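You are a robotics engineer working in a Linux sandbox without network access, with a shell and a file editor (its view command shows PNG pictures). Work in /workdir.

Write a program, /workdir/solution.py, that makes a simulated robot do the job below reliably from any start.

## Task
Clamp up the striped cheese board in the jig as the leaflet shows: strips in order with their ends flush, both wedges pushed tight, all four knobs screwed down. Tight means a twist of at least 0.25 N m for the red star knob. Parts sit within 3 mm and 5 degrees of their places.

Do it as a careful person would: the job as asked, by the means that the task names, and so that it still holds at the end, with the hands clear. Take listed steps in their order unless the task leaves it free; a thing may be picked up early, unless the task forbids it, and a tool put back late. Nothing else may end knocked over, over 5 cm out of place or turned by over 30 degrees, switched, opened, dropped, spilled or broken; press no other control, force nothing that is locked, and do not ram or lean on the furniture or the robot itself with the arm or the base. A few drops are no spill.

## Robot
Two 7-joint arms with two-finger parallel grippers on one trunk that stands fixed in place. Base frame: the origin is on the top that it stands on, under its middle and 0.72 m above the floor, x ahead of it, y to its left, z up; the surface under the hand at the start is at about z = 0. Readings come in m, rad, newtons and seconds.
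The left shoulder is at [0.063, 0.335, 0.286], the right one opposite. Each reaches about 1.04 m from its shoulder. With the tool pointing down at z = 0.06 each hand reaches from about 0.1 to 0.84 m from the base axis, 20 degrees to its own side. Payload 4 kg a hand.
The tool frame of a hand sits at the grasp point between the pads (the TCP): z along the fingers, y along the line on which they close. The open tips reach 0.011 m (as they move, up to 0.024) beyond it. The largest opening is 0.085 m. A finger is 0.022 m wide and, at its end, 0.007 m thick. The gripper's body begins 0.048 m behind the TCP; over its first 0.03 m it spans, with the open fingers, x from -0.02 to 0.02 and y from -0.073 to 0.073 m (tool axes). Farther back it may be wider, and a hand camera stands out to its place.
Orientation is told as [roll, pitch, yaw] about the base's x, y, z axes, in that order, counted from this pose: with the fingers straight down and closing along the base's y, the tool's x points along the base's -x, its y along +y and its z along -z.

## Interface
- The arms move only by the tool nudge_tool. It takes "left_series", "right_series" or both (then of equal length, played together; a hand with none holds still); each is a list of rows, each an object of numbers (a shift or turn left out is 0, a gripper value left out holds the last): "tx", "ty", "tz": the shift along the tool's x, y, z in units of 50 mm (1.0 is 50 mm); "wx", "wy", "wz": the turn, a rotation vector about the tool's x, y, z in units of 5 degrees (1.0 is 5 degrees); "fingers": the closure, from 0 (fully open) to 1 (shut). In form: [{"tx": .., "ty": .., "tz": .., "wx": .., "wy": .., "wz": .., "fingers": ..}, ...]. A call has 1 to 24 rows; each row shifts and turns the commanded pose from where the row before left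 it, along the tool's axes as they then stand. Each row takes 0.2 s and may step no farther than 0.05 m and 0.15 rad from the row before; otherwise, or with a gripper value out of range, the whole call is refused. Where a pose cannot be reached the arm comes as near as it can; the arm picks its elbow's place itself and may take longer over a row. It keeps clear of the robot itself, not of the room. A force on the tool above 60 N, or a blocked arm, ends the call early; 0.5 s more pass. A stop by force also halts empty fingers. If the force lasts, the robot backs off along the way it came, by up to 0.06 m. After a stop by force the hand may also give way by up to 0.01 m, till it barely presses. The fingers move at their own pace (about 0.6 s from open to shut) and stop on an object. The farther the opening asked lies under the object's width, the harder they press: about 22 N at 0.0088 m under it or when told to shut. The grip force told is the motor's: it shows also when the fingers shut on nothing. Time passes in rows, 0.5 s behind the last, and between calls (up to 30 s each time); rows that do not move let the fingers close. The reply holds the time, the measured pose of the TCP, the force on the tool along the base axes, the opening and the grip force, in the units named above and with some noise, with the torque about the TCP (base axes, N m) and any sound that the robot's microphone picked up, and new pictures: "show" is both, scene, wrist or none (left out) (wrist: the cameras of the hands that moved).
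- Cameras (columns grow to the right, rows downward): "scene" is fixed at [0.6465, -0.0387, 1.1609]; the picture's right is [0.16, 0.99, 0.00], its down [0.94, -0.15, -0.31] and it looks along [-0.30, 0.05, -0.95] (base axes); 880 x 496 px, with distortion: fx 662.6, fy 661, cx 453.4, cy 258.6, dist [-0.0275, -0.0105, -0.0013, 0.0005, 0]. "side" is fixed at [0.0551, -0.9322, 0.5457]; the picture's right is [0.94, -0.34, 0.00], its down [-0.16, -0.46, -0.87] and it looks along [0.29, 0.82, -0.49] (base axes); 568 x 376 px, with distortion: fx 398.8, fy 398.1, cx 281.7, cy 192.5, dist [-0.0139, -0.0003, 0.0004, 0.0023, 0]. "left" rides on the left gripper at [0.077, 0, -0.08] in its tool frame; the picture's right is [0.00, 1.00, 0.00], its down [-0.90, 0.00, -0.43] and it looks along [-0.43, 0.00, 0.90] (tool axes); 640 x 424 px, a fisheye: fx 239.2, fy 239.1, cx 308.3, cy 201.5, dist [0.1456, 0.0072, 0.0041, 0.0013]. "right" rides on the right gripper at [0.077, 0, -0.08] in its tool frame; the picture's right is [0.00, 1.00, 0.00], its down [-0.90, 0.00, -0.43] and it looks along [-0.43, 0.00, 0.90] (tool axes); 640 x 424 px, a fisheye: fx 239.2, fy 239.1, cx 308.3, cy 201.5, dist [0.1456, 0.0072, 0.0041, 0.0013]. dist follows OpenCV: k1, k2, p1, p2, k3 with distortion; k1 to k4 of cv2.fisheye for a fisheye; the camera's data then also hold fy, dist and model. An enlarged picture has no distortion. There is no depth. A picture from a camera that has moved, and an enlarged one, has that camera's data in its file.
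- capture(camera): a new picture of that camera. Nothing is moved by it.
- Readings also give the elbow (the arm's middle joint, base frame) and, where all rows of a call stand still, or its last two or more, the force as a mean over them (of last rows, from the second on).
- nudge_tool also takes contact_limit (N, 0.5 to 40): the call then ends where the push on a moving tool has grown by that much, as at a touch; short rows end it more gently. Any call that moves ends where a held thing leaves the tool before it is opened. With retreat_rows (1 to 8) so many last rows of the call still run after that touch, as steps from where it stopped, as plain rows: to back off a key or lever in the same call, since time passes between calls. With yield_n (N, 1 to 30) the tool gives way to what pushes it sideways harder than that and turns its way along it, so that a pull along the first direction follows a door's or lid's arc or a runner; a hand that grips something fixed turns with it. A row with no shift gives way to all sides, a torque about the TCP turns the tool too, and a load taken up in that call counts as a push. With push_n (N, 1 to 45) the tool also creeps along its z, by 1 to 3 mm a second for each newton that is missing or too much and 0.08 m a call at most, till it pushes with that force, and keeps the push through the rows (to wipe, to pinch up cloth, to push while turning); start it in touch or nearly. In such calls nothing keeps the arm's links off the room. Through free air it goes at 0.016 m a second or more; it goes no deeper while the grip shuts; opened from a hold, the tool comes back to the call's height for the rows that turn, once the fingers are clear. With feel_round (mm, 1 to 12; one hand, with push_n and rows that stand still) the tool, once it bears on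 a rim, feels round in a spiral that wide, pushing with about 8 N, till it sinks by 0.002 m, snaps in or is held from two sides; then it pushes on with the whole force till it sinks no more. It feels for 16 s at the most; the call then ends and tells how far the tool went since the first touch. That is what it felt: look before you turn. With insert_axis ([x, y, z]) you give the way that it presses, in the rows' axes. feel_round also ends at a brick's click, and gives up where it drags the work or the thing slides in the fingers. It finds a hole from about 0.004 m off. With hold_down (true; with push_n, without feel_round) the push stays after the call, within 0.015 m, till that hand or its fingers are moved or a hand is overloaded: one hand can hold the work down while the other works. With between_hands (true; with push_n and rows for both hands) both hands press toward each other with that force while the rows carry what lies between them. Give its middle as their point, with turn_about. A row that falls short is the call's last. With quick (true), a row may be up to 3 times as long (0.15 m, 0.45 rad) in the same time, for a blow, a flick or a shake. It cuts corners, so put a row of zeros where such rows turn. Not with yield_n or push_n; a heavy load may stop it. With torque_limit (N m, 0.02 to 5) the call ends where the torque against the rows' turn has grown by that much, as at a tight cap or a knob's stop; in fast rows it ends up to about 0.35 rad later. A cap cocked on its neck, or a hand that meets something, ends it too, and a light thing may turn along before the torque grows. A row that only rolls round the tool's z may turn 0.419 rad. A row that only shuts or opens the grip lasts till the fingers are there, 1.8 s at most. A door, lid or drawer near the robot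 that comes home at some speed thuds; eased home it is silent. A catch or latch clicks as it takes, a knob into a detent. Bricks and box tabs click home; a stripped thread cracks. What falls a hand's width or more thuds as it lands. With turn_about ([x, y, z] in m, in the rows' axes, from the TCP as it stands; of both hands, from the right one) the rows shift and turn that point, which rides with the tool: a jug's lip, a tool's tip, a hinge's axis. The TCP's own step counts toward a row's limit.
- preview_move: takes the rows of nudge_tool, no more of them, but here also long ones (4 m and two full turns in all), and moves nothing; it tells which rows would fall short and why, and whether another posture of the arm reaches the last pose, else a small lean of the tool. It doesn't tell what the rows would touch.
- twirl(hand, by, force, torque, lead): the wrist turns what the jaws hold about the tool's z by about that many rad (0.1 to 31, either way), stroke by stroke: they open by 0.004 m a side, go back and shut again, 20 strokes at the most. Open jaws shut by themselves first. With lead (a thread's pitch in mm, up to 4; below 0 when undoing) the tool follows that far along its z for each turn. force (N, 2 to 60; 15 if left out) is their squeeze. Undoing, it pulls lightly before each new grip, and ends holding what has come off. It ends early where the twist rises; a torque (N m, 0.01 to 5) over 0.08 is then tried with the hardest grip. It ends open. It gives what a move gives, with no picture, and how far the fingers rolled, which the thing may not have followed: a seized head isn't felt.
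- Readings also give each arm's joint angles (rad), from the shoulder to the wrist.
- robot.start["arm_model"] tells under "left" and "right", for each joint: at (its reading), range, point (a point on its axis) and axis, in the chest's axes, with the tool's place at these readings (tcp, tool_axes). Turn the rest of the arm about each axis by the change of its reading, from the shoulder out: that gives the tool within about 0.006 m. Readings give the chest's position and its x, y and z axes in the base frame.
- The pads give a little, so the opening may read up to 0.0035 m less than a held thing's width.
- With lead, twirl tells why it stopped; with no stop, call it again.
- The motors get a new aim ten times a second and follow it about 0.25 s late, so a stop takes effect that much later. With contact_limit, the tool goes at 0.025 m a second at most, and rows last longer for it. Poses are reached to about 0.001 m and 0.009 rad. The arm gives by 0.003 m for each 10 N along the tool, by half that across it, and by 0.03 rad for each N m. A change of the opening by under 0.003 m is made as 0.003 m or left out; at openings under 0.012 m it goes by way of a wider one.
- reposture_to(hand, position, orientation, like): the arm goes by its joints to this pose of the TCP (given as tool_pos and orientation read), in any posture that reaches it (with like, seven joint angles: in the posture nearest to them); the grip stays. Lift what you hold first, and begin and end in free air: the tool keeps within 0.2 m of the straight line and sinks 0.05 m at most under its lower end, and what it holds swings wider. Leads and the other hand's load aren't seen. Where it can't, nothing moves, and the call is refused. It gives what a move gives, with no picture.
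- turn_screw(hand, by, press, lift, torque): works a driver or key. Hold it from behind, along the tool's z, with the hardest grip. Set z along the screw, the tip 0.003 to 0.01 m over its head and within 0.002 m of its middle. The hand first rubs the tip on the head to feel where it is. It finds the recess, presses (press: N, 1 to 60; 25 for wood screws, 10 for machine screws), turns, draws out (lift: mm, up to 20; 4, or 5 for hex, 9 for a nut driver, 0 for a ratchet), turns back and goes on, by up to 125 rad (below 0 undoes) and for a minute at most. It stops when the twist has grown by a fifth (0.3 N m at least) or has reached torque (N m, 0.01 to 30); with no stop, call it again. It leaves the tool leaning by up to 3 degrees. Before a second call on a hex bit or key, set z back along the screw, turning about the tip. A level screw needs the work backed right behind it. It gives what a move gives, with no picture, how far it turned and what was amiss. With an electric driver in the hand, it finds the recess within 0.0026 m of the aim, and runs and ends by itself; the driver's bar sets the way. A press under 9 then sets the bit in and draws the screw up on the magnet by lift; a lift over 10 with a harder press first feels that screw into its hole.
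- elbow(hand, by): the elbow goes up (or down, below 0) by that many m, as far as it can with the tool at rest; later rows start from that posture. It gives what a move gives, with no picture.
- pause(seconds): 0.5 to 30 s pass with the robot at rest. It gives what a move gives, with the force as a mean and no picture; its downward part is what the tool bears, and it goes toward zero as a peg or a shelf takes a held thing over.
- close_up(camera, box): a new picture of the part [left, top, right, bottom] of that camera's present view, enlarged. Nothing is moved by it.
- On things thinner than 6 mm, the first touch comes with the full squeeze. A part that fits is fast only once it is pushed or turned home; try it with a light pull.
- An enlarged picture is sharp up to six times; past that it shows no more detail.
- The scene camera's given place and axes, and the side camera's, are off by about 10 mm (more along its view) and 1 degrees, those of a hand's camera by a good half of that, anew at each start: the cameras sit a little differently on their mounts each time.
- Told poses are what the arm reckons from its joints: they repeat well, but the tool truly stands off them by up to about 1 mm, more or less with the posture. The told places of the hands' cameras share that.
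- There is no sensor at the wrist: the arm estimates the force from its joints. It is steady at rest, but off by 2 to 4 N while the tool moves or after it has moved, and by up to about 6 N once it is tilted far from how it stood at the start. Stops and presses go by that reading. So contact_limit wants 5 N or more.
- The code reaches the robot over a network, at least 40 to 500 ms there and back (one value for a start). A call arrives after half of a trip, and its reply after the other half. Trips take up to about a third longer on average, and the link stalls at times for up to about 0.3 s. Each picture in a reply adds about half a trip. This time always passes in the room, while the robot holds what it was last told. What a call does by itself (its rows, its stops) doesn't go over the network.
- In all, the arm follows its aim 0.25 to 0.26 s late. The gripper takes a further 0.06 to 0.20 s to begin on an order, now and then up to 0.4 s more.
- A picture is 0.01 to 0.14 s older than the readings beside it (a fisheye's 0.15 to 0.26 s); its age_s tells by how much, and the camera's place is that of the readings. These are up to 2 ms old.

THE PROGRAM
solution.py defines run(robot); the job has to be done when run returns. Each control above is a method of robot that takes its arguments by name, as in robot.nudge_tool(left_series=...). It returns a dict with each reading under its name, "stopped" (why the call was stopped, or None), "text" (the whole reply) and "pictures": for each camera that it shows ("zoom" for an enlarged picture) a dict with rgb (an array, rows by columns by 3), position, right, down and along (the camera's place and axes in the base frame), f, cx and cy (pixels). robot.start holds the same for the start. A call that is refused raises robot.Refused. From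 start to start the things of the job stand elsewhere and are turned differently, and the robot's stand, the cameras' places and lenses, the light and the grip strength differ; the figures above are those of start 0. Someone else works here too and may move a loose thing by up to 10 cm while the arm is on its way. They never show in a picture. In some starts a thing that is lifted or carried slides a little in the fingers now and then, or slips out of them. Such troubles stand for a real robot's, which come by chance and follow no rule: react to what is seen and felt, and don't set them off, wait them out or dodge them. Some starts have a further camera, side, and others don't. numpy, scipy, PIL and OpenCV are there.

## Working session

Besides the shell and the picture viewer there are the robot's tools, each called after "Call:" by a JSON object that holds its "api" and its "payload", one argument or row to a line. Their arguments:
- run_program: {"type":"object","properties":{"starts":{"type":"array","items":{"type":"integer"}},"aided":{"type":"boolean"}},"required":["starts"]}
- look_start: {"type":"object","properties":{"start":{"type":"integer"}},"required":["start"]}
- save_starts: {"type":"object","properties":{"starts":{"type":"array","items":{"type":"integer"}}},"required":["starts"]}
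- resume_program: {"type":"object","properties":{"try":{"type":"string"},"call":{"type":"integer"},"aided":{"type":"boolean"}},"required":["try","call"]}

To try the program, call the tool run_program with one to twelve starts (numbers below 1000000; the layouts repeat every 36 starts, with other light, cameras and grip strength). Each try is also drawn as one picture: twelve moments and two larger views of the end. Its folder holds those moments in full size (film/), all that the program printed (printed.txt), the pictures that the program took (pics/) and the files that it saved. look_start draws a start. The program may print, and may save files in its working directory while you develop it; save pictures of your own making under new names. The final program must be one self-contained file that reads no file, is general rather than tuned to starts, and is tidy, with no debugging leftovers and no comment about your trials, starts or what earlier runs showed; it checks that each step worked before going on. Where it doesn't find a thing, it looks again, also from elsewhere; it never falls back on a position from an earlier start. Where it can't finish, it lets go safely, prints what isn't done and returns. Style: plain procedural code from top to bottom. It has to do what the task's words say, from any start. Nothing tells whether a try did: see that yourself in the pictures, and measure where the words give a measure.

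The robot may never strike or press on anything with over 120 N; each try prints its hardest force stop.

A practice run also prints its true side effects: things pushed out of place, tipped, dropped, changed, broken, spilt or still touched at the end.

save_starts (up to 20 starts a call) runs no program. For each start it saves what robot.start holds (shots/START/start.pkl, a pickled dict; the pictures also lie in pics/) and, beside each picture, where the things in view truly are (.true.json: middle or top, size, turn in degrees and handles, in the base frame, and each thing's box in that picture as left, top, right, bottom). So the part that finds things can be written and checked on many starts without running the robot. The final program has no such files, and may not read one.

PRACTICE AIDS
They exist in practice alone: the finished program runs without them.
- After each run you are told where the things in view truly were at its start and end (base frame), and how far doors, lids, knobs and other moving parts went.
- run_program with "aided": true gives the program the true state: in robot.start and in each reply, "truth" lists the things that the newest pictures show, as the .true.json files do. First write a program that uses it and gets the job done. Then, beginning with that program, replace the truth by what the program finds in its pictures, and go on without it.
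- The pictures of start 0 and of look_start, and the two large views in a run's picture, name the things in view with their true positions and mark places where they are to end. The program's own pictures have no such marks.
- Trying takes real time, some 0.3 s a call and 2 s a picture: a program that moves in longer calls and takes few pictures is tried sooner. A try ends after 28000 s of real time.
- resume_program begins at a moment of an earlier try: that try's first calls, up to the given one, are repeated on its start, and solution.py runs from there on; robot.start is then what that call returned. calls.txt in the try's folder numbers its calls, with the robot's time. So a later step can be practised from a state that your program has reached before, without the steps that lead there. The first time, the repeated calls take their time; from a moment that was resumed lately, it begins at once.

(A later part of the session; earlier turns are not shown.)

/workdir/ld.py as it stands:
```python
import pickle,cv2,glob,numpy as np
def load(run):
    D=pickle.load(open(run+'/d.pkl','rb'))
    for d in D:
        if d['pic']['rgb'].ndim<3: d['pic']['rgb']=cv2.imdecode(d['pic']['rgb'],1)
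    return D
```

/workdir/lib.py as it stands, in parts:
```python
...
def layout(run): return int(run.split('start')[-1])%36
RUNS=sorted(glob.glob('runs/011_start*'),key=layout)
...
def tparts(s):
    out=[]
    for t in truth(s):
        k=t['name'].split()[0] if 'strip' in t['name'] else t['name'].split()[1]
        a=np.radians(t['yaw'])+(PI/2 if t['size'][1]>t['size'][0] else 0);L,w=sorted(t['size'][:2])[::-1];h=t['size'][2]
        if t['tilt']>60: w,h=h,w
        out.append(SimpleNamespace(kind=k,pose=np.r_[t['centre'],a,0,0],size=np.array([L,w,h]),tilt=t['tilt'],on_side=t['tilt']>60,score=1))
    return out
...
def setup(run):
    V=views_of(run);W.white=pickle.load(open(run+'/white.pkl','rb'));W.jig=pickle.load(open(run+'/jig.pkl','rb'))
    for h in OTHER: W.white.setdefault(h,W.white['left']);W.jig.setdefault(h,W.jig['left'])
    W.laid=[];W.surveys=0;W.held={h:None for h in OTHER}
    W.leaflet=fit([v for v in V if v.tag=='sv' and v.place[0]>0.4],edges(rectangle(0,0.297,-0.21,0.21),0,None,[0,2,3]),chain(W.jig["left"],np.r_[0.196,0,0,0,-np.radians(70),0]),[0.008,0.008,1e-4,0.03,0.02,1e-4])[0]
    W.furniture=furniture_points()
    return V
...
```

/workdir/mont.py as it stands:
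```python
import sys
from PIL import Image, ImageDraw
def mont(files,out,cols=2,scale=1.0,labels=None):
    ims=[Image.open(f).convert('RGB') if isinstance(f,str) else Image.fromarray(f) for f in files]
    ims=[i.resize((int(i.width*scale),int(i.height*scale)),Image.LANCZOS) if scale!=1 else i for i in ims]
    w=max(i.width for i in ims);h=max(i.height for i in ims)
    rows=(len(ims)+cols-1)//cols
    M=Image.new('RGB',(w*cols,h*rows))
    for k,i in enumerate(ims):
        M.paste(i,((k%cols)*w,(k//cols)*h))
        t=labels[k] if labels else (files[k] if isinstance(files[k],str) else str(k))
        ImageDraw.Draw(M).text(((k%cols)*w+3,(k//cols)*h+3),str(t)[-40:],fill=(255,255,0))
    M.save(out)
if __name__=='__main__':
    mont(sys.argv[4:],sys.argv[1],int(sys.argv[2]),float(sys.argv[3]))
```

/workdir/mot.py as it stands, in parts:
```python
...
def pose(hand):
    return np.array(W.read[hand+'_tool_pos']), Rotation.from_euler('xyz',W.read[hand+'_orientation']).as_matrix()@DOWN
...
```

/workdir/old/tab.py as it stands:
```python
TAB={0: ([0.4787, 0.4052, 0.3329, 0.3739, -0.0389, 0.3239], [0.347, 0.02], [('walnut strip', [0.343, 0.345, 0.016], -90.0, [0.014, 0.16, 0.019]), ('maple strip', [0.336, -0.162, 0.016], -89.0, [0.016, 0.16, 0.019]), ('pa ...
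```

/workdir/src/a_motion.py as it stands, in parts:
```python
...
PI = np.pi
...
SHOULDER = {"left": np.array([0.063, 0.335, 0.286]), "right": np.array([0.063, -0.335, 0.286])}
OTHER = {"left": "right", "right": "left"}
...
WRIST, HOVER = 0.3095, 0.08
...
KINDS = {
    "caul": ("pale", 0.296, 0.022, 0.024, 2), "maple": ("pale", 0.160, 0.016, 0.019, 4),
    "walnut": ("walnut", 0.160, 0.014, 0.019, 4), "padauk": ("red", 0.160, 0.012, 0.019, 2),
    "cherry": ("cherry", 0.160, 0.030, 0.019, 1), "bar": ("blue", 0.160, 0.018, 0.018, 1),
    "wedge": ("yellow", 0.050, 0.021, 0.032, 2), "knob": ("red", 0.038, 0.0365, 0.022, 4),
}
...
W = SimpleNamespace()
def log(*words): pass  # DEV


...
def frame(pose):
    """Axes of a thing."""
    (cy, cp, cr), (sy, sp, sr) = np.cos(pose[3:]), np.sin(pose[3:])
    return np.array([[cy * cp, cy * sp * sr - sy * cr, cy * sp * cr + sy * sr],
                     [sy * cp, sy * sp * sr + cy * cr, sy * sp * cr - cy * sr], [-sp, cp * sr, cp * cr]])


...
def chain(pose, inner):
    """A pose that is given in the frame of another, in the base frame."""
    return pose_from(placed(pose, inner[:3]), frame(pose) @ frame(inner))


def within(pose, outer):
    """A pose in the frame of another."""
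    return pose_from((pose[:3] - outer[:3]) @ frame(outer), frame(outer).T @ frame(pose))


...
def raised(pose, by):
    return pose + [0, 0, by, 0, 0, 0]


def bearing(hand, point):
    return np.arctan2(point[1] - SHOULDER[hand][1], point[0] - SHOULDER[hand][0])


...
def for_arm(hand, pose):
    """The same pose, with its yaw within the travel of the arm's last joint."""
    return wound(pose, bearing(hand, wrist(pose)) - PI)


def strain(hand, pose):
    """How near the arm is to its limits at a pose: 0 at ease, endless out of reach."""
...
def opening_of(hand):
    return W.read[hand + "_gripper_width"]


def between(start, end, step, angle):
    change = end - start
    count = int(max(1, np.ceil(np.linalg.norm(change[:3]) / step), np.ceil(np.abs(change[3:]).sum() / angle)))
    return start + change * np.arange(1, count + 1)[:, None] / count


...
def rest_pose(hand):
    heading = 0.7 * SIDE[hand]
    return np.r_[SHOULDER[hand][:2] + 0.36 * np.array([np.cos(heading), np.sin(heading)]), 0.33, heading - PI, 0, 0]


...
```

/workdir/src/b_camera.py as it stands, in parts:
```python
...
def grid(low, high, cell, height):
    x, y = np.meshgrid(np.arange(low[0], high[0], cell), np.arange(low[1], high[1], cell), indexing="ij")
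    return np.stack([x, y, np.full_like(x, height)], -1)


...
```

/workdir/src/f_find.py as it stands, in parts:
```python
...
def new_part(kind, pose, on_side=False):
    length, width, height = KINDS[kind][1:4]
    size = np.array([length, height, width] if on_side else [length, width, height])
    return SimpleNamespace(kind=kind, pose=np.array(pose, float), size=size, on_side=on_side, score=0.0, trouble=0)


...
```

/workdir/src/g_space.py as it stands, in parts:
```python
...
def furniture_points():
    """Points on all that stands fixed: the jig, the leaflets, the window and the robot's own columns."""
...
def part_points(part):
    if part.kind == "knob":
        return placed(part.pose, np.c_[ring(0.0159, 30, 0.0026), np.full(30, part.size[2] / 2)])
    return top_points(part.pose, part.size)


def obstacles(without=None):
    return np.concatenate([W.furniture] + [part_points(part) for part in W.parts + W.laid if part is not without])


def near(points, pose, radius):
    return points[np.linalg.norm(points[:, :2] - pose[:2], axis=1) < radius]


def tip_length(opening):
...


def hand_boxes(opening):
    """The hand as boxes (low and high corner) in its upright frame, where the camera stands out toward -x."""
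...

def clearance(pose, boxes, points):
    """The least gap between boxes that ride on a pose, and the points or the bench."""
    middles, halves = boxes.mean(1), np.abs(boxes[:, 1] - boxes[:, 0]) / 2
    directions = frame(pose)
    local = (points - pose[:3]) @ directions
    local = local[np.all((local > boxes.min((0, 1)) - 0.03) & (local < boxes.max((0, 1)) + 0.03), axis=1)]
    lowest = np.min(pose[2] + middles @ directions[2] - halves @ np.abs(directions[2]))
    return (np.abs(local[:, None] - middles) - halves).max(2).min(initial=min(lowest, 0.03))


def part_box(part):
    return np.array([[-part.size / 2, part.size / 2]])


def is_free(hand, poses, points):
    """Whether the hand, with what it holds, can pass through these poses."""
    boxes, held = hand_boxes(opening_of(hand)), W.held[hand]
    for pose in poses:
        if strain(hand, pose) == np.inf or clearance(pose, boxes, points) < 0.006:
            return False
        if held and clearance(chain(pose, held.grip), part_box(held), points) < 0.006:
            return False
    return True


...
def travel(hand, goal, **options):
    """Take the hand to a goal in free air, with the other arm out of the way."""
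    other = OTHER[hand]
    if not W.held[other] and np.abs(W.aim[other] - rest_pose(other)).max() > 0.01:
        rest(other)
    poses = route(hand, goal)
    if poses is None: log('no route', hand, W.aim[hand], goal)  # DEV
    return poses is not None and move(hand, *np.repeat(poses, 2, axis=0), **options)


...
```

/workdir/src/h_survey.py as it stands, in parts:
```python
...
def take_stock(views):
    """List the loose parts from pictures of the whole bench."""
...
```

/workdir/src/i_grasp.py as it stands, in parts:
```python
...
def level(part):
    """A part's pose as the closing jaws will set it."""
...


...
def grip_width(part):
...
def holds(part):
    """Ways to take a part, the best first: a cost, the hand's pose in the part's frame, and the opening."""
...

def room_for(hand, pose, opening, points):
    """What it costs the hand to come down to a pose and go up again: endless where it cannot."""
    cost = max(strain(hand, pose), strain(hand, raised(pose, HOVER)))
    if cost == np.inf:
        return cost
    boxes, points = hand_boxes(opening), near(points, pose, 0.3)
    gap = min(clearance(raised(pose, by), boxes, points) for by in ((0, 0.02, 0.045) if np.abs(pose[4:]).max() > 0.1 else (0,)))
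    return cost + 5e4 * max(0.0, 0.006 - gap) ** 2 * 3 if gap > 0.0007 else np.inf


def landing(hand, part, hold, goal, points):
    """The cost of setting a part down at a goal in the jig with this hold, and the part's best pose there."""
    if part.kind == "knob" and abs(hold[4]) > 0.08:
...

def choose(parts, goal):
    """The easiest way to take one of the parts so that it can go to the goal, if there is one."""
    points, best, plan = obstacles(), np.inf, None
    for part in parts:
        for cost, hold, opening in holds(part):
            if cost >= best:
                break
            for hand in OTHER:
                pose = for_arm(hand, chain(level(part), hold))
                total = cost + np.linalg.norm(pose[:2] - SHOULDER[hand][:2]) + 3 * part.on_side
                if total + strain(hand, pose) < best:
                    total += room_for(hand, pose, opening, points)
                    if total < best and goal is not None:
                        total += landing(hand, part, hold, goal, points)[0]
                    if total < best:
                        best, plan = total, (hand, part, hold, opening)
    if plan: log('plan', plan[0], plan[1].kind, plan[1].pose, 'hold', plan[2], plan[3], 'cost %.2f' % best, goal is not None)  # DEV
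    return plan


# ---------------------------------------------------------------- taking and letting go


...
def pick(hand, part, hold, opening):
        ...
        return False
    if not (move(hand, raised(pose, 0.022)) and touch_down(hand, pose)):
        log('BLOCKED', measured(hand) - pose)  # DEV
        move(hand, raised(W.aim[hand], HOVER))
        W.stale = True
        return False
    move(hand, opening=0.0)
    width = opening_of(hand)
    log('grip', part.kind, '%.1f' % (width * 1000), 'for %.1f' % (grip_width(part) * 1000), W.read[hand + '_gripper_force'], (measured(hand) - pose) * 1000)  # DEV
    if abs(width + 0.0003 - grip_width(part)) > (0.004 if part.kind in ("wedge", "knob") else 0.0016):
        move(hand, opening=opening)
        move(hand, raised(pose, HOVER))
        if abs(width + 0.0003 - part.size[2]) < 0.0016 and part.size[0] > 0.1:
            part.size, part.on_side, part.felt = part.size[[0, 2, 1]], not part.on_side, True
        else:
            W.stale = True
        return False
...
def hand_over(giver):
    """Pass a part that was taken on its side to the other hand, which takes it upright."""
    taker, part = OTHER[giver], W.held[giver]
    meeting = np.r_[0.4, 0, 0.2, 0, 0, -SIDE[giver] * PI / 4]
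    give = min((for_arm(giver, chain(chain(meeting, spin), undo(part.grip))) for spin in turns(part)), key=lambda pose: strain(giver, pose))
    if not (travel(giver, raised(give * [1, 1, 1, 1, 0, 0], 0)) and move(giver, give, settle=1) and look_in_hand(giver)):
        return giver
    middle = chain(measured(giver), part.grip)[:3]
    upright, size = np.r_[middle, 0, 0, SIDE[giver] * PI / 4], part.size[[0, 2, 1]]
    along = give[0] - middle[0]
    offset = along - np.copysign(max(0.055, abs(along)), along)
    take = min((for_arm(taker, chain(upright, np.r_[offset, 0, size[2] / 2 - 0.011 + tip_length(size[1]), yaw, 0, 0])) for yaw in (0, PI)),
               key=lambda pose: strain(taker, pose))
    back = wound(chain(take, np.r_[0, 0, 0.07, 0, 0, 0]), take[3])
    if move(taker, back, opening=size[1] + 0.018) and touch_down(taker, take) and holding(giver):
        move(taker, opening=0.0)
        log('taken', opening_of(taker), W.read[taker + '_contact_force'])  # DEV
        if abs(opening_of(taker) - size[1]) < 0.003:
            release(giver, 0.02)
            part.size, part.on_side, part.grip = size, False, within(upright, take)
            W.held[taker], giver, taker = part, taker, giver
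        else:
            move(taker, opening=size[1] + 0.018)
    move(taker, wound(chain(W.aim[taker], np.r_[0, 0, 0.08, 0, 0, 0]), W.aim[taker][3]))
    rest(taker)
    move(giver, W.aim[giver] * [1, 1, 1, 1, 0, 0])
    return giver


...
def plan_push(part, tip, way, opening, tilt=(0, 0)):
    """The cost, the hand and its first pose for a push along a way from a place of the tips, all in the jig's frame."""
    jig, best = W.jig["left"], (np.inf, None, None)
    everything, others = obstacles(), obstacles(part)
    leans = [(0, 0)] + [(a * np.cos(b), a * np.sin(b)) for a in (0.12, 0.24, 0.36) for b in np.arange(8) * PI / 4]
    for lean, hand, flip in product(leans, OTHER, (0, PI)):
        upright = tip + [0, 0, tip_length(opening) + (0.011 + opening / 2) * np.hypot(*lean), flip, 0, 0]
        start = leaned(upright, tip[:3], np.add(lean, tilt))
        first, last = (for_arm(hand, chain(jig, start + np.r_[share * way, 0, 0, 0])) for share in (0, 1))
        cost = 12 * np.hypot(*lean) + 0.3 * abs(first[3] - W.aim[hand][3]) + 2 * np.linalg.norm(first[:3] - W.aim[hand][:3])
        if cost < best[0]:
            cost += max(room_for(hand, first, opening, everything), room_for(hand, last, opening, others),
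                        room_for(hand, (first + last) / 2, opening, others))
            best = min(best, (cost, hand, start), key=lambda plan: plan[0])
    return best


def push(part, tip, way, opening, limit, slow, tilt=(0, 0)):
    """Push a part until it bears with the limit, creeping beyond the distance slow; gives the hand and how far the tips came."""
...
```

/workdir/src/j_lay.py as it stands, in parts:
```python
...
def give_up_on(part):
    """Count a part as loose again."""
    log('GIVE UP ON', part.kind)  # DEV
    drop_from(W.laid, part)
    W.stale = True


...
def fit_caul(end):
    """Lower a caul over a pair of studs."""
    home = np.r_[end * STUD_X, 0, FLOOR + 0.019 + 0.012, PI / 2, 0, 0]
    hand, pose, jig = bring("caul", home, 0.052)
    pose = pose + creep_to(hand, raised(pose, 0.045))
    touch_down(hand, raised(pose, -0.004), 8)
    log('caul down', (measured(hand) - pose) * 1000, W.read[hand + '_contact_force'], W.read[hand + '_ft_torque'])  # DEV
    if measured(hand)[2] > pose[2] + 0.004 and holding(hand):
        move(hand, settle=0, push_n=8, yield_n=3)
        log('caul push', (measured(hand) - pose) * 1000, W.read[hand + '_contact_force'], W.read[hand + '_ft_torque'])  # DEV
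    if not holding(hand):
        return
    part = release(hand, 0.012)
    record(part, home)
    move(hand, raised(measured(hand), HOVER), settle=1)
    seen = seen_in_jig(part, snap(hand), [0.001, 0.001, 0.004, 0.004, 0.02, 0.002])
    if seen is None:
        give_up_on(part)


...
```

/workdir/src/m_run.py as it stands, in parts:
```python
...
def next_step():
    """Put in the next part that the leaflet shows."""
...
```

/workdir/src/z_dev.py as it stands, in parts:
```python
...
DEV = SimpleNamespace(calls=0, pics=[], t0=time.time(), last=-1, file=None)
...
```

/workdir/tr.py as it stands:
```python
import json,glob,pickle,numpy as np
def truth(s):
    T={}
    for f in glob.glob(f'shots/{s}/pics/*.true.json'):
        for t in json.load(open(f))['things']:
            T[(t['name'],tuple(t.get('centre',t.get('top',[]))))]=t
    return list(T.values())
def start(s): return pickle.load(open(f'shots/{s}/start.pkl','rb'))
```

```bash
cd /workdir && cat > fake.py <<'EOF'
"""Dry run of the planning on the true layouts, with a perfect arm and no pictures."""
from lib import *
import lib
G=vars(lib)
exec(open('old/tab.py').read().replace('array(','np.array(').replace('np.np.','np.'))
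OUT=[]
def fmove(hand,*poses,opening=None,step=0.048,settle=0,**o):
    if opening is not None: W.read[hand+'_gripper_width']=opening if opening>0 else W.expect.get(hand,0)
    for p in poses:
        W.t+=0.2*len(between(W.aim[hand],p,step,0.145));W.aim[hand]=np.array(p)
    W.t+=0.8
    return True
def fpick(hand,part,hold,opening):
    W.expect[hand]=grip_width(part);r=opick(hand,part,hold,opening);W.expect[hand]=0;return r
def fstraight(hand): W.aim[hand]=rest_pose(hand);W.t+=4
opick=pick
def flog(*a):
    if a[0]=='plan':
        if float(a[7].split()[1])>3.2 or not a[8]: OUT.append('%s %s at %s hold %s o%.0f %s %s'%(a[1][0],a[2],(a[3][:2]*100).round(),a[5][[0,3,4]].round(2),a[6]*1000,a[7],'' if a[8] else 'RELAY'))
    elif a[0]=='push':
        if float(a[3].split()[1])>4.5: OUT.append('push%d %s %s %s'%(len(W.laid),a[1],a[2] is not None and a[2].round(2),a[3]))
    elif a[0] in('no route','aside','SURVEY','GIVE UP ON'): OUT.append(' '.join(str(x if not isinstance(x,np.ndarray) else x.round(2)) for x in a))
def fsurvey(): OUT.append('SURVEY');W.stale=False
def fpush(part,tip,way,*a):
    h,c=opush(part,tip,way,*a);return h,c and c-0.0045
opush=push
def fover(g):
    W.expect[OTHER[g]]=W.held[g].size[2];r=oover(g);W.expect[OTHER[g]]=0;OUT.append('handover');return r
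oover=hand_over
def fdrive():
    for part in [p for p in W.laid if p.kind=='wedge']:
        before=within(part.pose,W.jig['left']);end=np.sign(before[0])
        push(part,np.r_[before[0]+end*0.042,before[1]-0.004,0.029,0,0,0],np.array([-end*0.024,0,0]),0.0,30,0.003,(end*0.08,0))
G.update(move=fmove,pick=fpick,straighten=fstraight,log=flog,survey=fsurvey,push=fpush,hand_over=fover,drive_wedges=fdrive,measured=lambda h:W.aim[h].copy(),snap=lambda *a:1,
  look_at=lambda p,v:True,look_in_hand=lambda h:1,jig_in=lambda v:W.jig['left'],seen_in_jig=lambda p,v,s:within(p.pose,W.jig['left']),screw=lambda *a:True)
K={}
if os.path.exists('knobs.pkl'): K=pickle.load(open('knobs.pkl','rb'))
for s in eval(sys.argv[1]):
    j=np.r_[TAB[s][1],0,0,0,0];W.jig={h:j for h in OTHER};W.leaflet=chain(j,np.r_[0.196,0,0,0,-np.radians(70),0]);W.furniture=furniture_points()
    W.parts=[new_part({'pressure':'bar','yellow':'wedge','clamping':'caul'}.get(p.kind,p.kind),p.pose,p.on_side) for p in tparts(s)]
    W.parts+=[new_part('knob',k) for k in K.get(s,[])]
    for kind,v in KINDS.items():
        for n in range(v[4]-sum(p.kind==kind for p in W.parts)):
            W.parts.append(new_part(kind,np.r_[(0.46+0.04*n,j[1]+0.29+0.05*n) if kind=='knob' else (0.33,j[1]+0.2+0.045*len(W.parts)%0.23),v[3]/2,0,0,0]))
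    W.laid=[];W.held={h:None for h in OTHER};W.aim={h:rest_pose(h) for h in OTHER};W.stale=False;W.expect={};W.t=0
    W.read={h+k:0.085 for h in OTHER for k in('_gripper_width','_gripper_force','_contact_force','_ft_torque')}
    W.clutter=np.concatenate([grid([j[0]+x-0.007,j[1]+y],[j[0]+x+0.007,j[1]+y+0.29],0.005,0).reshape(-1,3) for x in(-0.066,0.031) for y in(0.176,-0.466)]+[part_points(p)*[1,1,0] for p in W.parts])
    OUT.clear();t=time.time()
    try:
        for _ in range(24):
            if len(W.laid)<20: next_step()
    except RuntimeError as e: OUT.append('FAIL %s'%e)
    print(s,len(W.laid),'robot %.0f cpu %.0f'%(W.t,time.time()-t),*['\n    '+o for o in OUT[:12]],flush=True)
EOF
python - <<'EOF'
from lib import *
K={}
for run in RUNS:
    V=setup(run);take_stock([v for v in V if v.tag=='sv'])
    K[layout(run)]=[p.pose for p in W.parts if p.kind=='knob']
    print(layout(run),W.jig['left'][[0,1,3]],[(k[:2]-W.jig['left'][:2]).round(2).tolist() for k in K[layout(run)]])
pickle.dump(K,open('knobs.pkl','wb'))
EOF
python fake.py "[0,1,7,12]"
```

```text
stock 20 of 20 min 0.4461245817935651 [('walnut', array([ 0.251, -0.143,  0.007,  0.035,  0.01 ,  0.012]))]
1 [ 0.348  0.021 -0.001] [[0.14, 0.3], [0.11, 0.2], [0.28, 0.37], [0.2, 0.33]]
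stock 20 of 20 min 0.45755648199812465 []
4 [ 0.346  0.02  -0.003] [[0.13, 0.31], [0.14, 0.2], [0.15, 0.4], [-0.08, 0.48]]
stock 20 of 20 min 0.3670632 [('walnut', array([ 0.325,  0.184,  0.008, -0.004, -0.009, -0.052]))]
7 [ 0.348  0.019 -0.003] [[0.16, 0.25], [0.18, 0.32], [0.27, 0.39], [0.14, 0.39]]
stock 20 of 20 min 0.4790186613912305 []
8 [0.349 0.018 0.   ] [[0.14, 0.2], [0.21, 0.27], [0.15, 0.37], [-0.16, 0.36]]
stock 20 of 20 min 0.48955086 []
9 [0.348 0.021 0.   ] [[0.19, 0.32], [0.11, 0.23], [0.12, 0.32], [0.28, 0.36]]
stock 20 of 21 min 0.36239776 []
12 [ 0.348  0.42  -0.001] [[0.15, 0.41], [0.19, 0.33], [0.26, 0.37], [0.26, 0.25]]
stock 20 of 20 min 0.4555132088425774 [('maple', array([ 0.284,  0.447,  0.013,  2.981, -0.015,  0.066])), ('walnut', array([ 0.339,  0.544,  0.006,  0.036, -0.004,  0.019]))]
16 [0.349 0.07  0.003] [[0.22, 0.37], [0.1, 0.2], [0.15, 0.26], [0.16, 0.39]]
stock 20 of 20 min 0.43887335 [('walnut', array([ 0.408,  0.492,  0.007,  0.1  , -0.011,  0.031]))]
17 [0.35  0.02  0.002] [[0.31, 0.34], [0.12, 0.19], [0.12, 0.29], [0.11, 0.38]]
stock 20 of 20 min 0.47942266 []
19 [ 0.348  0.069 -0.001] [[0.2, 0.28], [0.14, 0.26], [-0.02, 0.47], [0.14, 0.19]]
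stock 20 of 21 min 0.4377657609277851 [('walnut', array([ 0.382,  0.492,  0.006,  0.121, -0.004,  0.039]))]
26 [ 0.349  0.019 -0.   ] [[0.23, 0.26], [0.05, 0.23], [0.19, 0.45], [0.13, 0.19]]
stock 20 of 20 min 0.48216406 [('walnut', array([ 0.279,  0.49 ,  0.006,  0.022, -0.002,  0.025]))]
28 [0.35  0.019 0.001] [[0.15, 0.4], [0.27, 0.4], [0.12, 0.32], [0.25, 0.26]]
stock 17 of 18 min 0.521233403698328 []
34 [ 0.348  0.519 -0.001] [[0.15, 0.17]]
Still running in the background as job /tmp/bash_jobs.1000/02dbf8b9c77d (pid 2880).
```

```bash
cd /workdir && kill -- -$(cat /tmp/bash_jobs.1000/02dbf8b9c77d/pid); cat > t3.py <<'EOF'
import cProfile,pstats,signal,sys
sys.argv=['fake.py','[0]']
def h(*a): raise KeyboardInterrupt
signal.signal(signal.SIGALRM,h);signal.alarm(40)
p=cProfile.Profile()
try: p.run(open('fake.py').read())
except KeyboardInterrupt:
    import traceback;traceback.print_exc()
print(OUT,len(W.laid))
pstats.Stats(p).sort_stats('cumtime').print_stats(16)
EOF
timeout 100 python t3.py 2>&1 | cut -c1-200 | tail -60
```

```text
    exec(cmd, globals, locals)
    ~~~~^^^^^^^^^^^^^^^^^^^^^^
  File "<string>", line 51, in <module>
  File "/workdir/src/m_run.py", line 21, in next_step
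    lay_strip(count)
    ~~~~~~~~~^^^^^^^
  File "/workdir/src/j_lay.py", line 36, in lay_strip
    hand, pose, jig = bring(kind, goal, 0.045)
                      ~~~~~^^^^^^^^^^^^^^^^^^^
  File "/workdir/src/i_grasp.py", line 322, in bring
    hand = fetch(kind, goal)
  File "/workdir/src/i_grasp.py", line 306, in fetch
    plan = choose([part for part in parts if not part.on_side], goal) or choose(parts, None)
           ~~~~~~^^^^^^^^^^^^^^^^^^^^^^^^^^^^^^^^^^^^^^^^^^^^^^^^^^^^
  File "/workdir/src/i_grasp.py", line 72, in choose
    total += landing(hand, part, hold, goal, points)[0]
             ~~~~~~~^^^^^^^^^^^^^^^^^^^^^^^^^^^^^^^^
  File "/workdir/src/i_grasp.py", line 55, in landing
    ways.append((room_for(hand, pose, grip_width(part) + 0.004, points) + 0.15 * abs(pose[3] - W.aim[hand][3]), place))
                 ~~~~~~~~^^^^^^^^^^^^^^^^^^^^^^^^^^^^^^^^^^^^^^^^^^^^^^
  File "/workdir/src/i_grasp.py", line 44, in room_for
    gap = min(clearance(raised(pose, by), boxes, points) for by in ((0, 0.02, 0.045) if np.abs(pose[4:]).max() > 0.1 else (0,)))
  File "/workdir/src/i_grasp.py", line 44, in <genexpr>
    gap = min(clearance(raised(pose, by), boxes, points) for by in ((0, 0.02, 0.045) if np.abs(pose[4:]).max() > 0.1 else (0,)))
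              ~~~~~~~~~^^^^^^^^^^^^^^^^^^^^^^^^^^^^^^^^^
  File "/workdir/src/g_space.py", line 66, in clearance
    lowest = np.min(pose[2] + middles @ directions[2] - halves @ np.abs(directions[2]))
    def _min_dispatcher(a, axis=None, out=None, keepdims=None, initial=None,
    
  File "/workdir/t3.py", line 3, in h
    def h(*a): raise KeyboardInterrupt
               ^^^^^^^^^^^^^^^^^^^^^^^
KeyboardInterrupt
['r padauk at [23. 28.] hold [ 0.  0. -0.] o28 cost 3.27 ', 'r maple at [ 32. -38.] hold [ 0.    3.14 -0.  ] o27 cost 3.49 ', 'r maple at [ 34. -16.] hold [ 0.    3.14 -0.  ] o27 cost 3.61 '] 8
         9043326 function calls (9005832 primitive calls) in 39.997 seconds

   Ordered by: cumulative time
   List reduced from 2567 to 16 due to restriction <16>

   ncalls  tottime  percall  cumtime  percall filename:lineno(function)
        9    0.001    0.000   77.025    8.558 /workdir/src/m_run.py:17(next_step)
        9    0.001    0.000   39.221    4.358 /workdir/src/j_lay.py:31(lay_strip)
        9    0.001    0.000   38.449    4.272 /workdir/src/i_grasp.py:319(bring)
        9    0.001    0.000   37.935    4.215 /workdir/src/i_grasp.py:300(fetch)
        9    0.163    0.018   37.675    4.186 /workdir/src/i_grasp.py:59(choose)
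     9499    0.153    0.000   30.503    0.003 /workdir/src/i_grasp.py:38(room_for)
    21756    9.081    0.000   24.204    0.001 /workdir/src/g_space.py:60(clearance)
43328/22910    0.065    0.000   23.955    0.001 {built-in method builtins.min}
    29813    0.059    0.000   23.914    0.001 /workdir/src/i_grasp.py:44(<genexpr>)
     1852    0.081    0.000   20.508    0.011 /workdir/src/i_grasp.py:48(landing)
   171504   16.290    0.000   16.290    0.000 {method 'reduce' of 'numpy.ufunc' objects}
    53027    0.063    0.000   12.071    0.000 {method 'max' of 'numpy.ndarray' objects}
     9395    2.784    0.000    5.341    0.001 /workdir/src/g_space.py:40(near)
    58035    0.229    0.000    3.876    0.000 /workdir/src/a_motion.py:91(chain)
```

```bash
cd /workdir && cat > ed.py <<'EOF'
def sub(f,a,b):
    f='/workdir/src/'+f if not f.startswith('/') else f
    s=open(f).read(); assert s.count(a)==1,(f,a,s.count(a)); open(f,'w').write(s.replace(a,b))
def fn(f,name,new):
    """replace a top-level function"""
    import re
    f='/workdir/src/'+f;s=open(f).read()
    m=re.search(r'^def %s\(.*?(?=\n\n\n|\n?\Z)'%name,s,re.S|re.M);assert m,(f,name)
    open(f,'w').write(s[:m.start()]+new.strip('\n')+s[m.end():])
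EOF
python - <<'EOF'
from ed import *
fn('g_space.py','clearance','''
def clearance(pose, boxes, points):
    """The least gap, up to 0.01 m, between boxes that ride on a pose and the points or the bench."""
    middles, halves = boxes.mean(1), np.abs(boxes[:, 1] - boxes[:, 0]) / 2
    directions = frame(pose)
    bottoms = pose[2] + middles @ directions[2] - halves @ np.abs(directions[2])
    gap = min(bottoms.min(), 0.01)
    points = points[points[:, 2] > bottoms.min() - gap]
    local = directions.T @ (points - pose[:3]).T
    for middle, half in zip(middles, halves):
        gap = (np.abs(local - middle[:, None]) - half[:, None]).max(0).min(initial=gap)
    return gap
''')
fn('g_space.py','near','''
def near(points, pose, radius):
    return points[np.hypot(points[:, 0] - pose[0], points[:, 1] - pose[1]) < radius]
''')
fn('i_grasp.py','room_for','''
def room_for(hand, pose, opening, points):
    """What it costs the hand to come down to a pose and go up again: endless where it cannot."""
    cost = max(strain(hand, pose), strain(hand, raised(pose, HOVER)))
    tipped = np.abs(pose[4:]).max()
    boxes, points = hand_boxes(opening), near(points, pose, 0.14 + 0.3 * tipped)
    gap = 0.006
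    for by in (0, 0.02, 0.045) if tipped > 0.1 else (0,):
        if cost < np.inf and gap > 0.0007:
            gap = min(gap, clearance(raised(pose, by), boxes, points))
    return cost + 1.5e5 * (0.006 - gap) ** 2 if gap > 0.0007 else np.inf
''')
fn('i_grasp.py','choose','''
def choose(parts, goal):
    """The easiest way to take one of the parts so that it can go to the goal, if there is one."""
    points, best, plan, landings = obstacles(), np.inf, None, {}
    at_jig = near(points, W.jig["left"], 0.42)
    for part in parts:
        around = near(points, part.pose, 0.42)
        for (cost, hold, opening), hand in product(holds(part), OTHER):
            total = cost + np.linalg.norm(part.pose[:2] - SHOULDER[hand][:2]) + 3 * part.on_side
            key = hand, *hold.round(3)
            if total + landings.get(key, min(landings.values(), default=0)) > best - 0.3:
                continue
            total += room_for(hand, for_arm(hand, chain(level(part), hold)), opening, around)
            if total < best and goal is not None:
                if key not in landings:
                    landings[key] = landing(hand, part, hold, goal, at_jig)[0]
                total += landings[key]
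            if total < best:
                best, plan = total, (hand, part, hold, opening)
    if plan: log('plan', plan[0], plan[1].kind, plan[1].pose, 'hold', plan[2], plan[3], 'cost %.2f' % best, goal is not None)  # DEV
    return plan
''')
sub('i_grasp.py','''        ways.append((room_for(hand, pose, grip_width(part) + 0.004, points) + 0.15 * abs(pose[3] - W.aim[hand][3]), place))
''','''        twist = abs(pose[3] + PI - bearing(hand, pose))
        ways.append((room_for(hand, pose, grip_width(part) + 0.004, points) + 0.15 * twist, place))
''')
sub('i_grasp.py','''    everything, others = obstacles(), obstacles(part)
''','''    everything, others = (near(points, chain(jig, tip), 0.4) for points in (obstacles(), obstacles(part)))
''')
sub('i_grasp.py','''        if cost < best[0]:
''','''        if cost < best[0] - 0.5:
''')
sub('g_space.py','''        if strain(hand, pose) == np.inf or clearance(pose, boxes, points) < 0.006:
            return False
        if held and clearance(chain(pose, held.grip), part_box(held), points) < 0.006:''','''        around = near(points, pose, 0.3)
        if strain(hand, pose) == np.inf or clearance(pose, boxes, around) < 0.006:
            return False
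        if held and clearance(chain(pose, held.grip), part_box(held), around) < 0.006:''')
EOF
timeout 100 python t3.py 2>&1 | cut -c1-200 | tail -32 | head -28
```

```text
  File "/workdir/src/a_motion.py", line 105, in raised
    def raised(pose, by):
    
  File "/workdir/t3.py", line 3, in h
    def h(*a): raise KeyboardInterrupt
               ^^^^^^^^^^^^^^^^^^^^^^^
KeyboardInterrupt
['r maple at [ 32. -38.] hold [ 0.    3.14 -0.  ] o27 cost 3.40 ', 'r maple at [ 34. -16.] hold [ 0.    3.14 -0.  ] o27 cost 3.50 ', 'l padauk at [ 25. -34.] hold [ 0.  0. -0.] o28 cost 3.97 ', 'l map
         15072947 function calls (15055035 primitive calls) in 39.996 seconds

   Ordered by: cumulative time
   List reduced from 2574 to 16 due to restriction <16>

   ncalls  tottime  percall  cumtime  percall filename:lineno(function)
       16    0.001    0.000   48.189    3.012 /workdir/src/m_run.py:17(next_step)
5845/5019    0.005    0.000   48.188    0.010 {built-in method builtins.any}
       44    0.822    0.019   43.531    0.989 /workdir/src/i_grasp.py:62(choose)
       16    0.001    0.000   38.327    2.395 /workdir/src/i_grasp.py:324(bring)
       16    0.001    0.000   37.615    2.351 /workdir/src/i_grasp.py:305(fetch)
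        2    0.000    0.000   32.267   16.134 /workdir/src/j_lay.py:150(fit_caul)
    27050    0.693    0.000   26.776    0.001 /workdir/src/i_grasp.py:38(room_for)
        5    0.000    0.000   23.527    4.705 /workdir/src/i_grasp.py:313(<genexpr>)
        3    0.001    0.000   23.527    7.842 /workdir/src/i_grasp.py:281(slide_out)
    29051   13.565    0.000   17.438    0.001 /workdir/src/g_space.py:60(clearance)
       12    0.001    0.000    6.618    0.552 /workdir/src/j_lay.py:31(lay_strip)
    29031    6.551    0.000    6.551    0.000 /workdir/src/g_space.py:40(near)
       59    0.399    0.007    5.329    0.090 /workdir/src/i_grasp.py:21(holds)
    76037    0.292    0.000    4.962    0.000 /workdir/src/a_motion.py:91(chain)
```

```bash
cd /workdir && python - <<'EOF'
from ed import *
sub('i_grasp.py','''            key = hand, *hold.round(3)
            if total + landings.get(key, min(landings.values(), default=0)) > best - 0.3:
''','''            key, known = tuple(hold.round(3)), landings[hand]
            if total + known.get(key, min([1.5, *known.values()]) if known else 0) >= best - 0.3:
''')
sub('i_grasp.py','''                if key not in landings:
                    landings[key] = landing(hand, part, hold, goal, at_jig)[0]
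                total += landings[key]
''','''                if key not in known:
                    known[key] = landing(hand, part, hold, goal, at_jig)[0]
                total += known[key]
''')
sub('i_grasp.py','np.inf, None, {}\n','np.inf, None, {hand: {} for hand in OTHER}\n')
EOF
cat > t4.py <<'EOF'
import sys
sys.argv=['fake.py','[0]']
src=open('fake.py').read().replace('len(W.laid)<20','len(W.laid)<14')
exec(src)
for part in W.parts:
    if part.kind=='caul':
        print(part.pose,part.size,part.on_side)
        for c,hold,o in holds(part)[:4]:
            for h in OTHER:
                pose=for_arm(h,chain(level(part),hold));print(h,hold,strain(h,pose),[clearance(pose,b[None],obstacles()).round(4) for b in hand_boxes(o)])
EOF
timeout 100 python t4.py 2>&1 | cut -c1-300 | sed 's/np.float64//g'
```

```text
0 14 robot 522 cpu 4 
    r maple at [ 32. -38.] hold [ 0.    3.14 -0.  ] o27 cost 3.40  
    r maple at [ 34. -16.] hold [ 0.    3.14 -0.  ] o27 cost 3.50  
    l padauk at [ 25. -34.] hold [ 0.  0. -0.] o28 cost 3.97  
    l maple at [34. 40.] hold [ 0.    3.14 -0.  ] o23 cost 4.38  
    r bar at [ 33. -43.] hold [ 0.    3.14 -0.  ] o34 cost 3.86 
[ 0.505  0.04   0.012 -1.571  0.     0.   ] [0.296 0.022 0.024] False
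left [-0.04   0.     0.022  0.    -0.     0.   ] 0 [(0.008), (0.0056), (0.0017), (0.008), (0.008), (0.01), (-0.0081), (0.01), (0.01), (0.01), (0.01)]
right [-0.04   0.     0.022  0.    -0.     0.   ] 0 [(0.008), (0.0056), (0.0017), (0.008), (0.008), (0.01), (-0.0081), (0.01), (0.01), (0.01), (0.01)]
left [ 0.04  -0.     0.022  3.142 -0.     0.   ] 0 [(0.008), (0.008), (0.01), (0.008), (0.0056), (0.0017), (-0.0081), (0.01), (0.01), (0.01), (0.01)]
right [ 0.04  -0.     0.022  3.142 -0.     0.   ] 0 [(0.008), (0.008), (0.01), (0.008), (0.0056), (0.0017), (-0.0081), (0.01), (0.01), (0.01), (0.01)]
left [-0.04   0.     0.022  0.    -0.     0.   ] 0 [(0.0069), (0.0055), (0.0042), (0.0069), (0.0055), (0.01), (-0.0081), (0.01), (0.01), (0.01), (0.01)]
right [-0.04   0.     0.022  0.    -0.     0.   ] 0 [(0.0069), (0.0055), (0.0042), (0.0069), (0.0055), (0.01), (-0.0081), (0.01), (0.01), (0.01), (0.01)]
left [ 0.04  -0.     0.022  3.142 -0.     0.   ] 0 [(0.0069), (0.0055), (0.01), (0.0069), (0.0055), (0.0042), (-0.0081), (0.01), (0.01), (0.01), (0.01)]
right [ 0.04  -0.     0.022  3.142 -0.     0.   ] 0 [(0.0069), (0.0055), (0.01), (0.0069), (0.0055), (0.0042), (-0.0081), (0.01), (0.01), (0.01), (0.01)]
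[ 0.56  -0.351  0.012 -1.396  0.     0.   ] [0.296 0.022 0.024] False
left [-0.04   0.     0.022  0.    -0.     0.   ] inf [(0.008), (0.008), (0.01), (0.008), (0.008), (0.01), (0.01), (0.01), (0.008), (0.0088), (0.01)]
right [-0.04   0.     0.022  0.    -0.     0.   ] 0 [(0.008), (0.008), (0.01), (0.008), (0.008), (0.01), (0.01), (0.01), (0.008), (0.0088), (0.01)]
left [ 0.04  -0.     0.022  3.142 -0.     0.   ] inf [(0.008), (0.008), (0.01), (0.008), (0.008), (0.01), (0.01), (0.01), (0.01), (0.01), (0.01)]
right [ 0.04  -0.     0.022  3.142 -0.     0.   ] 0 [(0.008), (0.008), (0.01), (0.008), (0.008), (0.01), (0.01), (0.01), (0.01), (0.01), (0.01)]
left [-0.04   0.     0.022  0.    -0.     0.   ] inf [(0.0069), (0.0055), (0.01), (0.0069), (0.0055), (0.01), (0.01), (0.01), (0.008), (0.0088), (0.01)]
right [-0.04   0.     0.022  0.    -0.     0.   ] 0 [(0.0069), (0.0055), (0.01), (0.0069), (0.0055), (0.01), (0.01), (0.01), (0.008), (0.0088), (0.01)]
left [ 0.04  -0.     0.022  3.142 -0.     0.   ] inf [(0.0069), (0.0055), (0.01), (0.0069), (0.0055), (0.01), (0.01), (0.01), (0.01), (0.01), (0.01)]
right [ 0.04  -0.     0.022  3.142 -0.     0.   ] 0 [(0.0069), (0.0055), (0.01), (0.0069), (0.0055), (0.01), (0.01), (0.01), (0.01), (0.01), (0.01)]
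```

```bash
cd /workdir && python - <<'EOF'
from ed import *
fn('g_space.py','hand_boxes','''
def hand_boxes(opening):
    """The hand as boxes (low and high corner) in its upright frame, where the camera stands out toward -x."""
    tip, half = -tip_length(opening), opening / 2
    finger = np.array([[[-0.011, half, tip], [0.011, half + 0.0073, tip + 0.0065]],
                       [[-0.011, half, tip + 0.0065], [0.011, half + 0.014, tip + 0.04]],
                       [[-0.016, half, tip + 0.04], [0.016, half + 0.034, 0.05]]])
    knuckles = [[[-0.021, -wide, low], [0.021, wide, low + 0.028]]
                for wide, low in ((0.049 + 0.6 * half, 0.046), (0.063 + 0.26 * half, 0.072))]
    body = [[[-0.046, -0.046, 0.062], [0.046, 0.046, 0.36]], [[-0.11, -0.028, 0.053], [0.0, 0.028, 0.12]],
            [[-0.1, -0.05, 0.12], [0.0, 0.05, 0.22]], [[0.0, -0.035, 0.075], [0.062, 0.035, 0.135]]]
    return np.concatenate([finger, finger * [1, -1, 1], knuckles, body])
''')
EOF
sed -i 's/>3.2 or not/>4.5 or not/' fake.py
(timeout 550 python fake.py "range(0,18)" > v/f0.txt 2>&1 & timeout 550 python fake.py "range(18,36)" > v/f1.txt 2>&1; wait); cut -c1-150 v/f0.txt v/f1.txt
```

```text
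0 20 robot 668 cpu 8
1 20 robot 712 cpu 6 
    r maple at [ 17. -43.] hold [-0.07  0.   -0.3 ] o32 cost 6.15  
    l walnut at [ 25. -14.] hold [ 0.02  3.14 -0.  ] o35 cost 4.34 RELAY 
    handover
2 20 robot 717 cpu 6 
    l walnut at [25. 36.] hold [ 0.01  3.14 -0.3 ] o30 cost 4.53  
    push14 right [ 0.07 -0.09  0.05 -0.   -0.    0.08] cost 4.77
3 20 robot 695 cpu 6 
    l maple at [23. 42.] hold [ 0.03  3.14 -0.15] o32 cost 4.51 
4 20 robot 678 cpu 6
5 20 robot 711 cpu 6
6 13 robot 510 cpu 9 
    no route right [ 0.34 -0.57  0.33 -3.84  0.    0.  ] [ 0.7  -0.26  0.13 -4.75 -0.15  0.  ] 
    no route right [ 0.34 -0.57  0.33 -3.84  0.    0.  ] [ 0.7  -0.26  0.13 -4.75 -0.15  0.  ] 
    SURVEY 
    SURVEY 
    SURVEY 
    SURVEY 
    SURVEY 
    SURVEY 
    SURVEY 
    SURVEY 
    SURVEY 
    FAIL no wedge could be picked up
7 20 robot 725 cpu 14 
    r maple at [ 32. -16.] hold [ 0.04  3.14 -0.  ] o27 cost 4.71  
    l maple at [ 54. -22.] hold [-0.02  0.   -0.15] o32 cost 4.98  
    r walnut at [30. 18.] hold [ 0.07  3.14 -0.  ] o35 cost 5.32 RELAY 
    r walnut at [30. 18.] hold [ 0.07  3.14 -0.  ] o35 cost 5.32 RELAY 
    handover 
    r bar at [ 16. -42.] hold [ 0.08  3.14 -0.3 ] o34 cost 7.51 
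8 20 robot 754 cpu 9 
    r wedge at [ 54. -23.] hold [ 0.    3.14 -0.15] o34 cost 4.93  
    push14 right [ 0.07 -0.09  0.05 -0.   -0.    0.08] cost 4.79 
    l knob at [56. 29.] hold [-0.   -0.63 -0.15] o52 cost 1.43 RELAY 
    aside left [ 0.55  0.35  0.03 -5.34 -0.15 -0.  ] 
    aside left None 
    r knob at [19. 38.] hold [ 0.    1.88 -0.15] o52 cost 1.89 RELAY 
    aside right [ 0.45  0.29  0.03  0.31 -0.15 -0.  ] 
    aside right None
9 20 robot 623 cpu 5 
    r wedge at [ 55. -23.] hold [0.01 0.   0.45] o26 cost 7.18 
10 20 robot 667 cpu 14 
    r walnut at [31. 23.] hold [-0.08  3.14  0.3 ] o21 cost 6.97 RELAY 
    r walnut at [31. 23.] hold [-0.08  3.14  0.3 ] o21 cost 9.52  
    push14 right [ 0.07 -0.09  0.05 -0.   -0.    0.08] cost 4.59
11 20 robot 684 cpu 6 
    l walnut at [34. 49.] hold [ 0.  0. -0.] o35 cost 3.32 RELAY 
    handover
12 20 robot 684 cpu 16 
    l wedge at [68. 15.] hold [-0.01  0.   -0.3 ] o34 cost 4.74  
    push14 right [-0.07 -0.09  0.05  3.14 -0.   -0.08] cost 6.12 
    push14 left [ 0.07 -0.09  0.05  3.14  0.   -0.08] cost 5.00 
    l knob at [64. 68.] hold [ 0.   -2.51 -0.15] o52 cost 2.46 RELAY 
    l knob at [65. 69.] hold [ 0.   -0.63 -0.  ] o52 cost 1.69 RELAY 
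    l knob at [67. 70.] hold [ 0.   -1.88 -0.  ] o52 cost 1.65 RELAY 
    l knob at [69. 71.] hold [-0.   -0.63 -0.15] o52 cost 2.02 RELAY 
    push19 left [ 0.22  0.24  0.03  5.18 -0.34  0.11] cost 7.36 
    l knob at [69. 71.] hold [-0.   -0.63 -0.15] o52 cost 2.02 RELAY 
    aside left [ 0.45  0.66  0.03 -0.63 -0.15 -0.  ] 
    aside left None
13 20 robot 680 cpu 7 
    r bar at [ 35. -37.] hold [ 0.04  3.14 -0.  ] o34 cost 4.99 
14 20 robot 693 cpu 10 
    r maple at [ 34. -12.] hold [ 0.    3.14 -0.  ] o20 cost 5.89 
15 13 robot 477 cpu 13 
    r padauk at [ 32. -33.] hold [ 0.    3.14 -0.  ] o19 cost 5.06  
    r bar at [ 19. -42.] hold [-0.07  0.   -0.15] o34 cost 6.36  
    SURVEY 
    SURVEY 
    SURVEY 
    SURVEY 
    SURVEY 
    SURVEY 
    SURVEY 
    SURVEY 
    SURVEY 
    SURVEY
16 20 robot 722 cpu 5 
    l walnut at [34. 54.] hold [ 0.  0. -0.] o35 cost 3.34 RELAY 
    handover
17 20 robot 710 cpu 5 
    r maple at [ 17. -40.] hold [-0.05  0.   -0.3 ] o32 cost 5.91  
    l walnut at [41. 49.] hold [ 0.  0. -0.] o35 cost 3.38 RELAY 
    handover
18 20 robot 685 cpu 8 
    push14 right [ 0.07 -0.09  0.05 -0.   -0.    0.08] cost 4.74
19 20 robot 711 cpu 12 
    r walnut at [33. 25.] hold [-0.07  0.   -0.  ] o18 cost 8.12  
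    l knob at [55. 35.] hold [0.   0.63 0.15] o52 cost 1.39 RELAY 
    aside left [ 0.53  0.39  0.03 -0.94  0.15 -0.  ] 
    aside left None
20 20 robot 696 cpu 8 
    r bar at [ 23. -46.] hold [ 0.    3.14 -0.15] o34 cost 5.25 
21 20 robot 716 cpu 8 
    l walnut at [34. 26.] hold [-0.02  3.14 -0.  ] o21 cost 5.20  
    push14 right [ 0.07 -0.09  0.05 -0.   -0.    0.08] cost 4.51
22 20 robot 681 cpu 7 
    r wedge at [ 63. -26.] hold [ 0.    3.14 -0.15] o34 cost 4.77  
    push14 right [ 0.07 -0.09  0.05 -0.   -0.    0.08] cost 4.88
23 20 robot 675 cpu 7 
    r bar at [ 24. -44.] hold [ 0.    3.14 -0.15] o34 cost 5.37 
24 20 robot 687 cpu 7 
    l walnut at [31. 20.] hold [ 0.07  3.14 -0.  ] o18 cost 7.75  
    push14 right [ 0.07 -0.09  0.05 -0.   -0.    0.08] cost 4.77
25 20 robot 674 cpu 6
26 20 robot 718 cpu 8 
    l walnut at [38. 49.] hold [ 0.    3.14 -0.  ] o35 cost 3.36 RELAY 
    handover 
    r bar at [ 23. -44.] hold [ 0.06  3.14 -0.15] o34 cost 6.23  
    l knob at [58. 28.] hold [-0.   -1.26 -0.3 ] o52 cost 2.32 RELAY 
    aside left [ 0.54  0.3   0.03 -2.83 -0.3   0.  ] 
    aside left None
27 20 robot 700 cpu 6 
    r maple at [31. 20.] hold [ 0.07  3.14 -0.  ] o27 cost 5.35  
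    l walnut at [22. 44.] hold [ 0.01  3.14 -0.3 ] o30 cost 4.53  
    push14 right [ 0.07 -0.09  0.05 -0.   -0.    0.08] cost 4.81
28 20 robot 705 cpu 7 
    l walnut at [28. 49.] hold [ 0.    3.14 -0.  ] o35 cost 3.43 RELAY 
    handover 
    l knob at [60. 28.] hold [ 0.   -1.88 -0.3 ] o52 cost 2.34 RELAY 
    aside left [ 0.58  0.32  0.03 -2.67 -0.3   0.  ] 
    aside left None
29 20 robot 677 cpu 9 
    l maple at [25. 34.] hold [ 0.05  3.14 -0.15] o32 cost 4.67  
    push14 left [-0.07 -0.09  0.06  3.14 -0.16  0.  ] cost 7.35 
    l knob at [54. 91.] hold [-0.   -2.51  0.15] o52 cost 2.10 RELAY 
    aside left [ 0.43  0.72  0.03 -2.51  0.15 -0.  ] 
    aside left None 
    l knob at [58. 96.] hold [-0.01 -2.51  0.45] o52 cost 3.51 RELAY 
    aside left [ 0.22  0.84  0.03 -0.16  0.45  0.  ] 
    aside left None
30 20 robot 665 cpu 7 
    l padauk at [32. 30.] hold [ 0.02  3.14 -0.  ] o16 cost 6.16  
    r bar at [ 26. -46.] hold [ 0.    3.14 -0.15] o34 cost 4.84 
31 13 robot 501 cpu 18 
    r wedge at [ 22. -40.] hold [ 0.01  3.14 -0.3 ] o34 cost 1.97 RELAY 
    push13 left [-0.18 -0.43  0.03  4.32 -0.34 -0.13] cost 10.78 
    no route left [ 0.34  0.57  0.33 -2.44  0.    0.  ] [ 0.17 -0.35  0.09 -1.97 -0.34 -0.13] 
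    SURVEY 
    r wedge at [ 22. -40.] hold [ 0.01  3.14 -0.3 ] o34 cost 1.97 RELAY 
    push13 left [-0.18 -0.43  0.03  4.32 -0.34 -0.13] cost 10.85 
    no route left [ 0.34  0.57  0.43 -2.44  0.    0.  ] [ 0.17 -0.35  0.09 -1.97 -0.34 -0.13] 
    SURVEY 
    r wedge at [ 22. -40.] hold [ 0.01  3.14 -0.3 ] o34 cost 1.97 RELAY 
    push13 left [-0.18 -0.43  0.03  4.32 -0.34 -0.13] cost 10.93 
    no route left [ 0.34  0.57  0.53 -2.44  0.    0.  ] [ 0.17 -0.35  0.09 -1.97 -0.34 -0.13] 
    SURVEY
32 20 robot 663 cpu 5
33 20 robot 681 cpu 6 
    l maple at [17. 41.] hold [-0.07  0.   -0.3 ] o32 cost 5.89 
34 20 robot 658 cpu 9 
    push14 left [-0.07 -0.09  0.06  3.14 -0.16  0.  ] cost 7.35 
    l knob at [54. 92.] hold [-0.   -2.51  0.15] o52 cost 2.36 RELAY 
    aside left [ 0.21  0.85  0.03 -0.16  0.15 -0.  ] 
    aside left None
35 20 robot 739 cpu 21 
    r padauk at [ 36. -40.] hold [-0.03  3.14 -0.  ] o16 cost 7.68  
    l maple at [ 31. -14.] hold [-0.08  3.14  0.6 ] o32 cost 7.87 RELAY 
    l maple at [ 31. -14.] hold [-0.08  3.14  0.6 ] o32 cost 11.05  
    r walnut at [28. 18.] hold [ 0.06  3.14 -0.  ] o30 cost 4.52 
```

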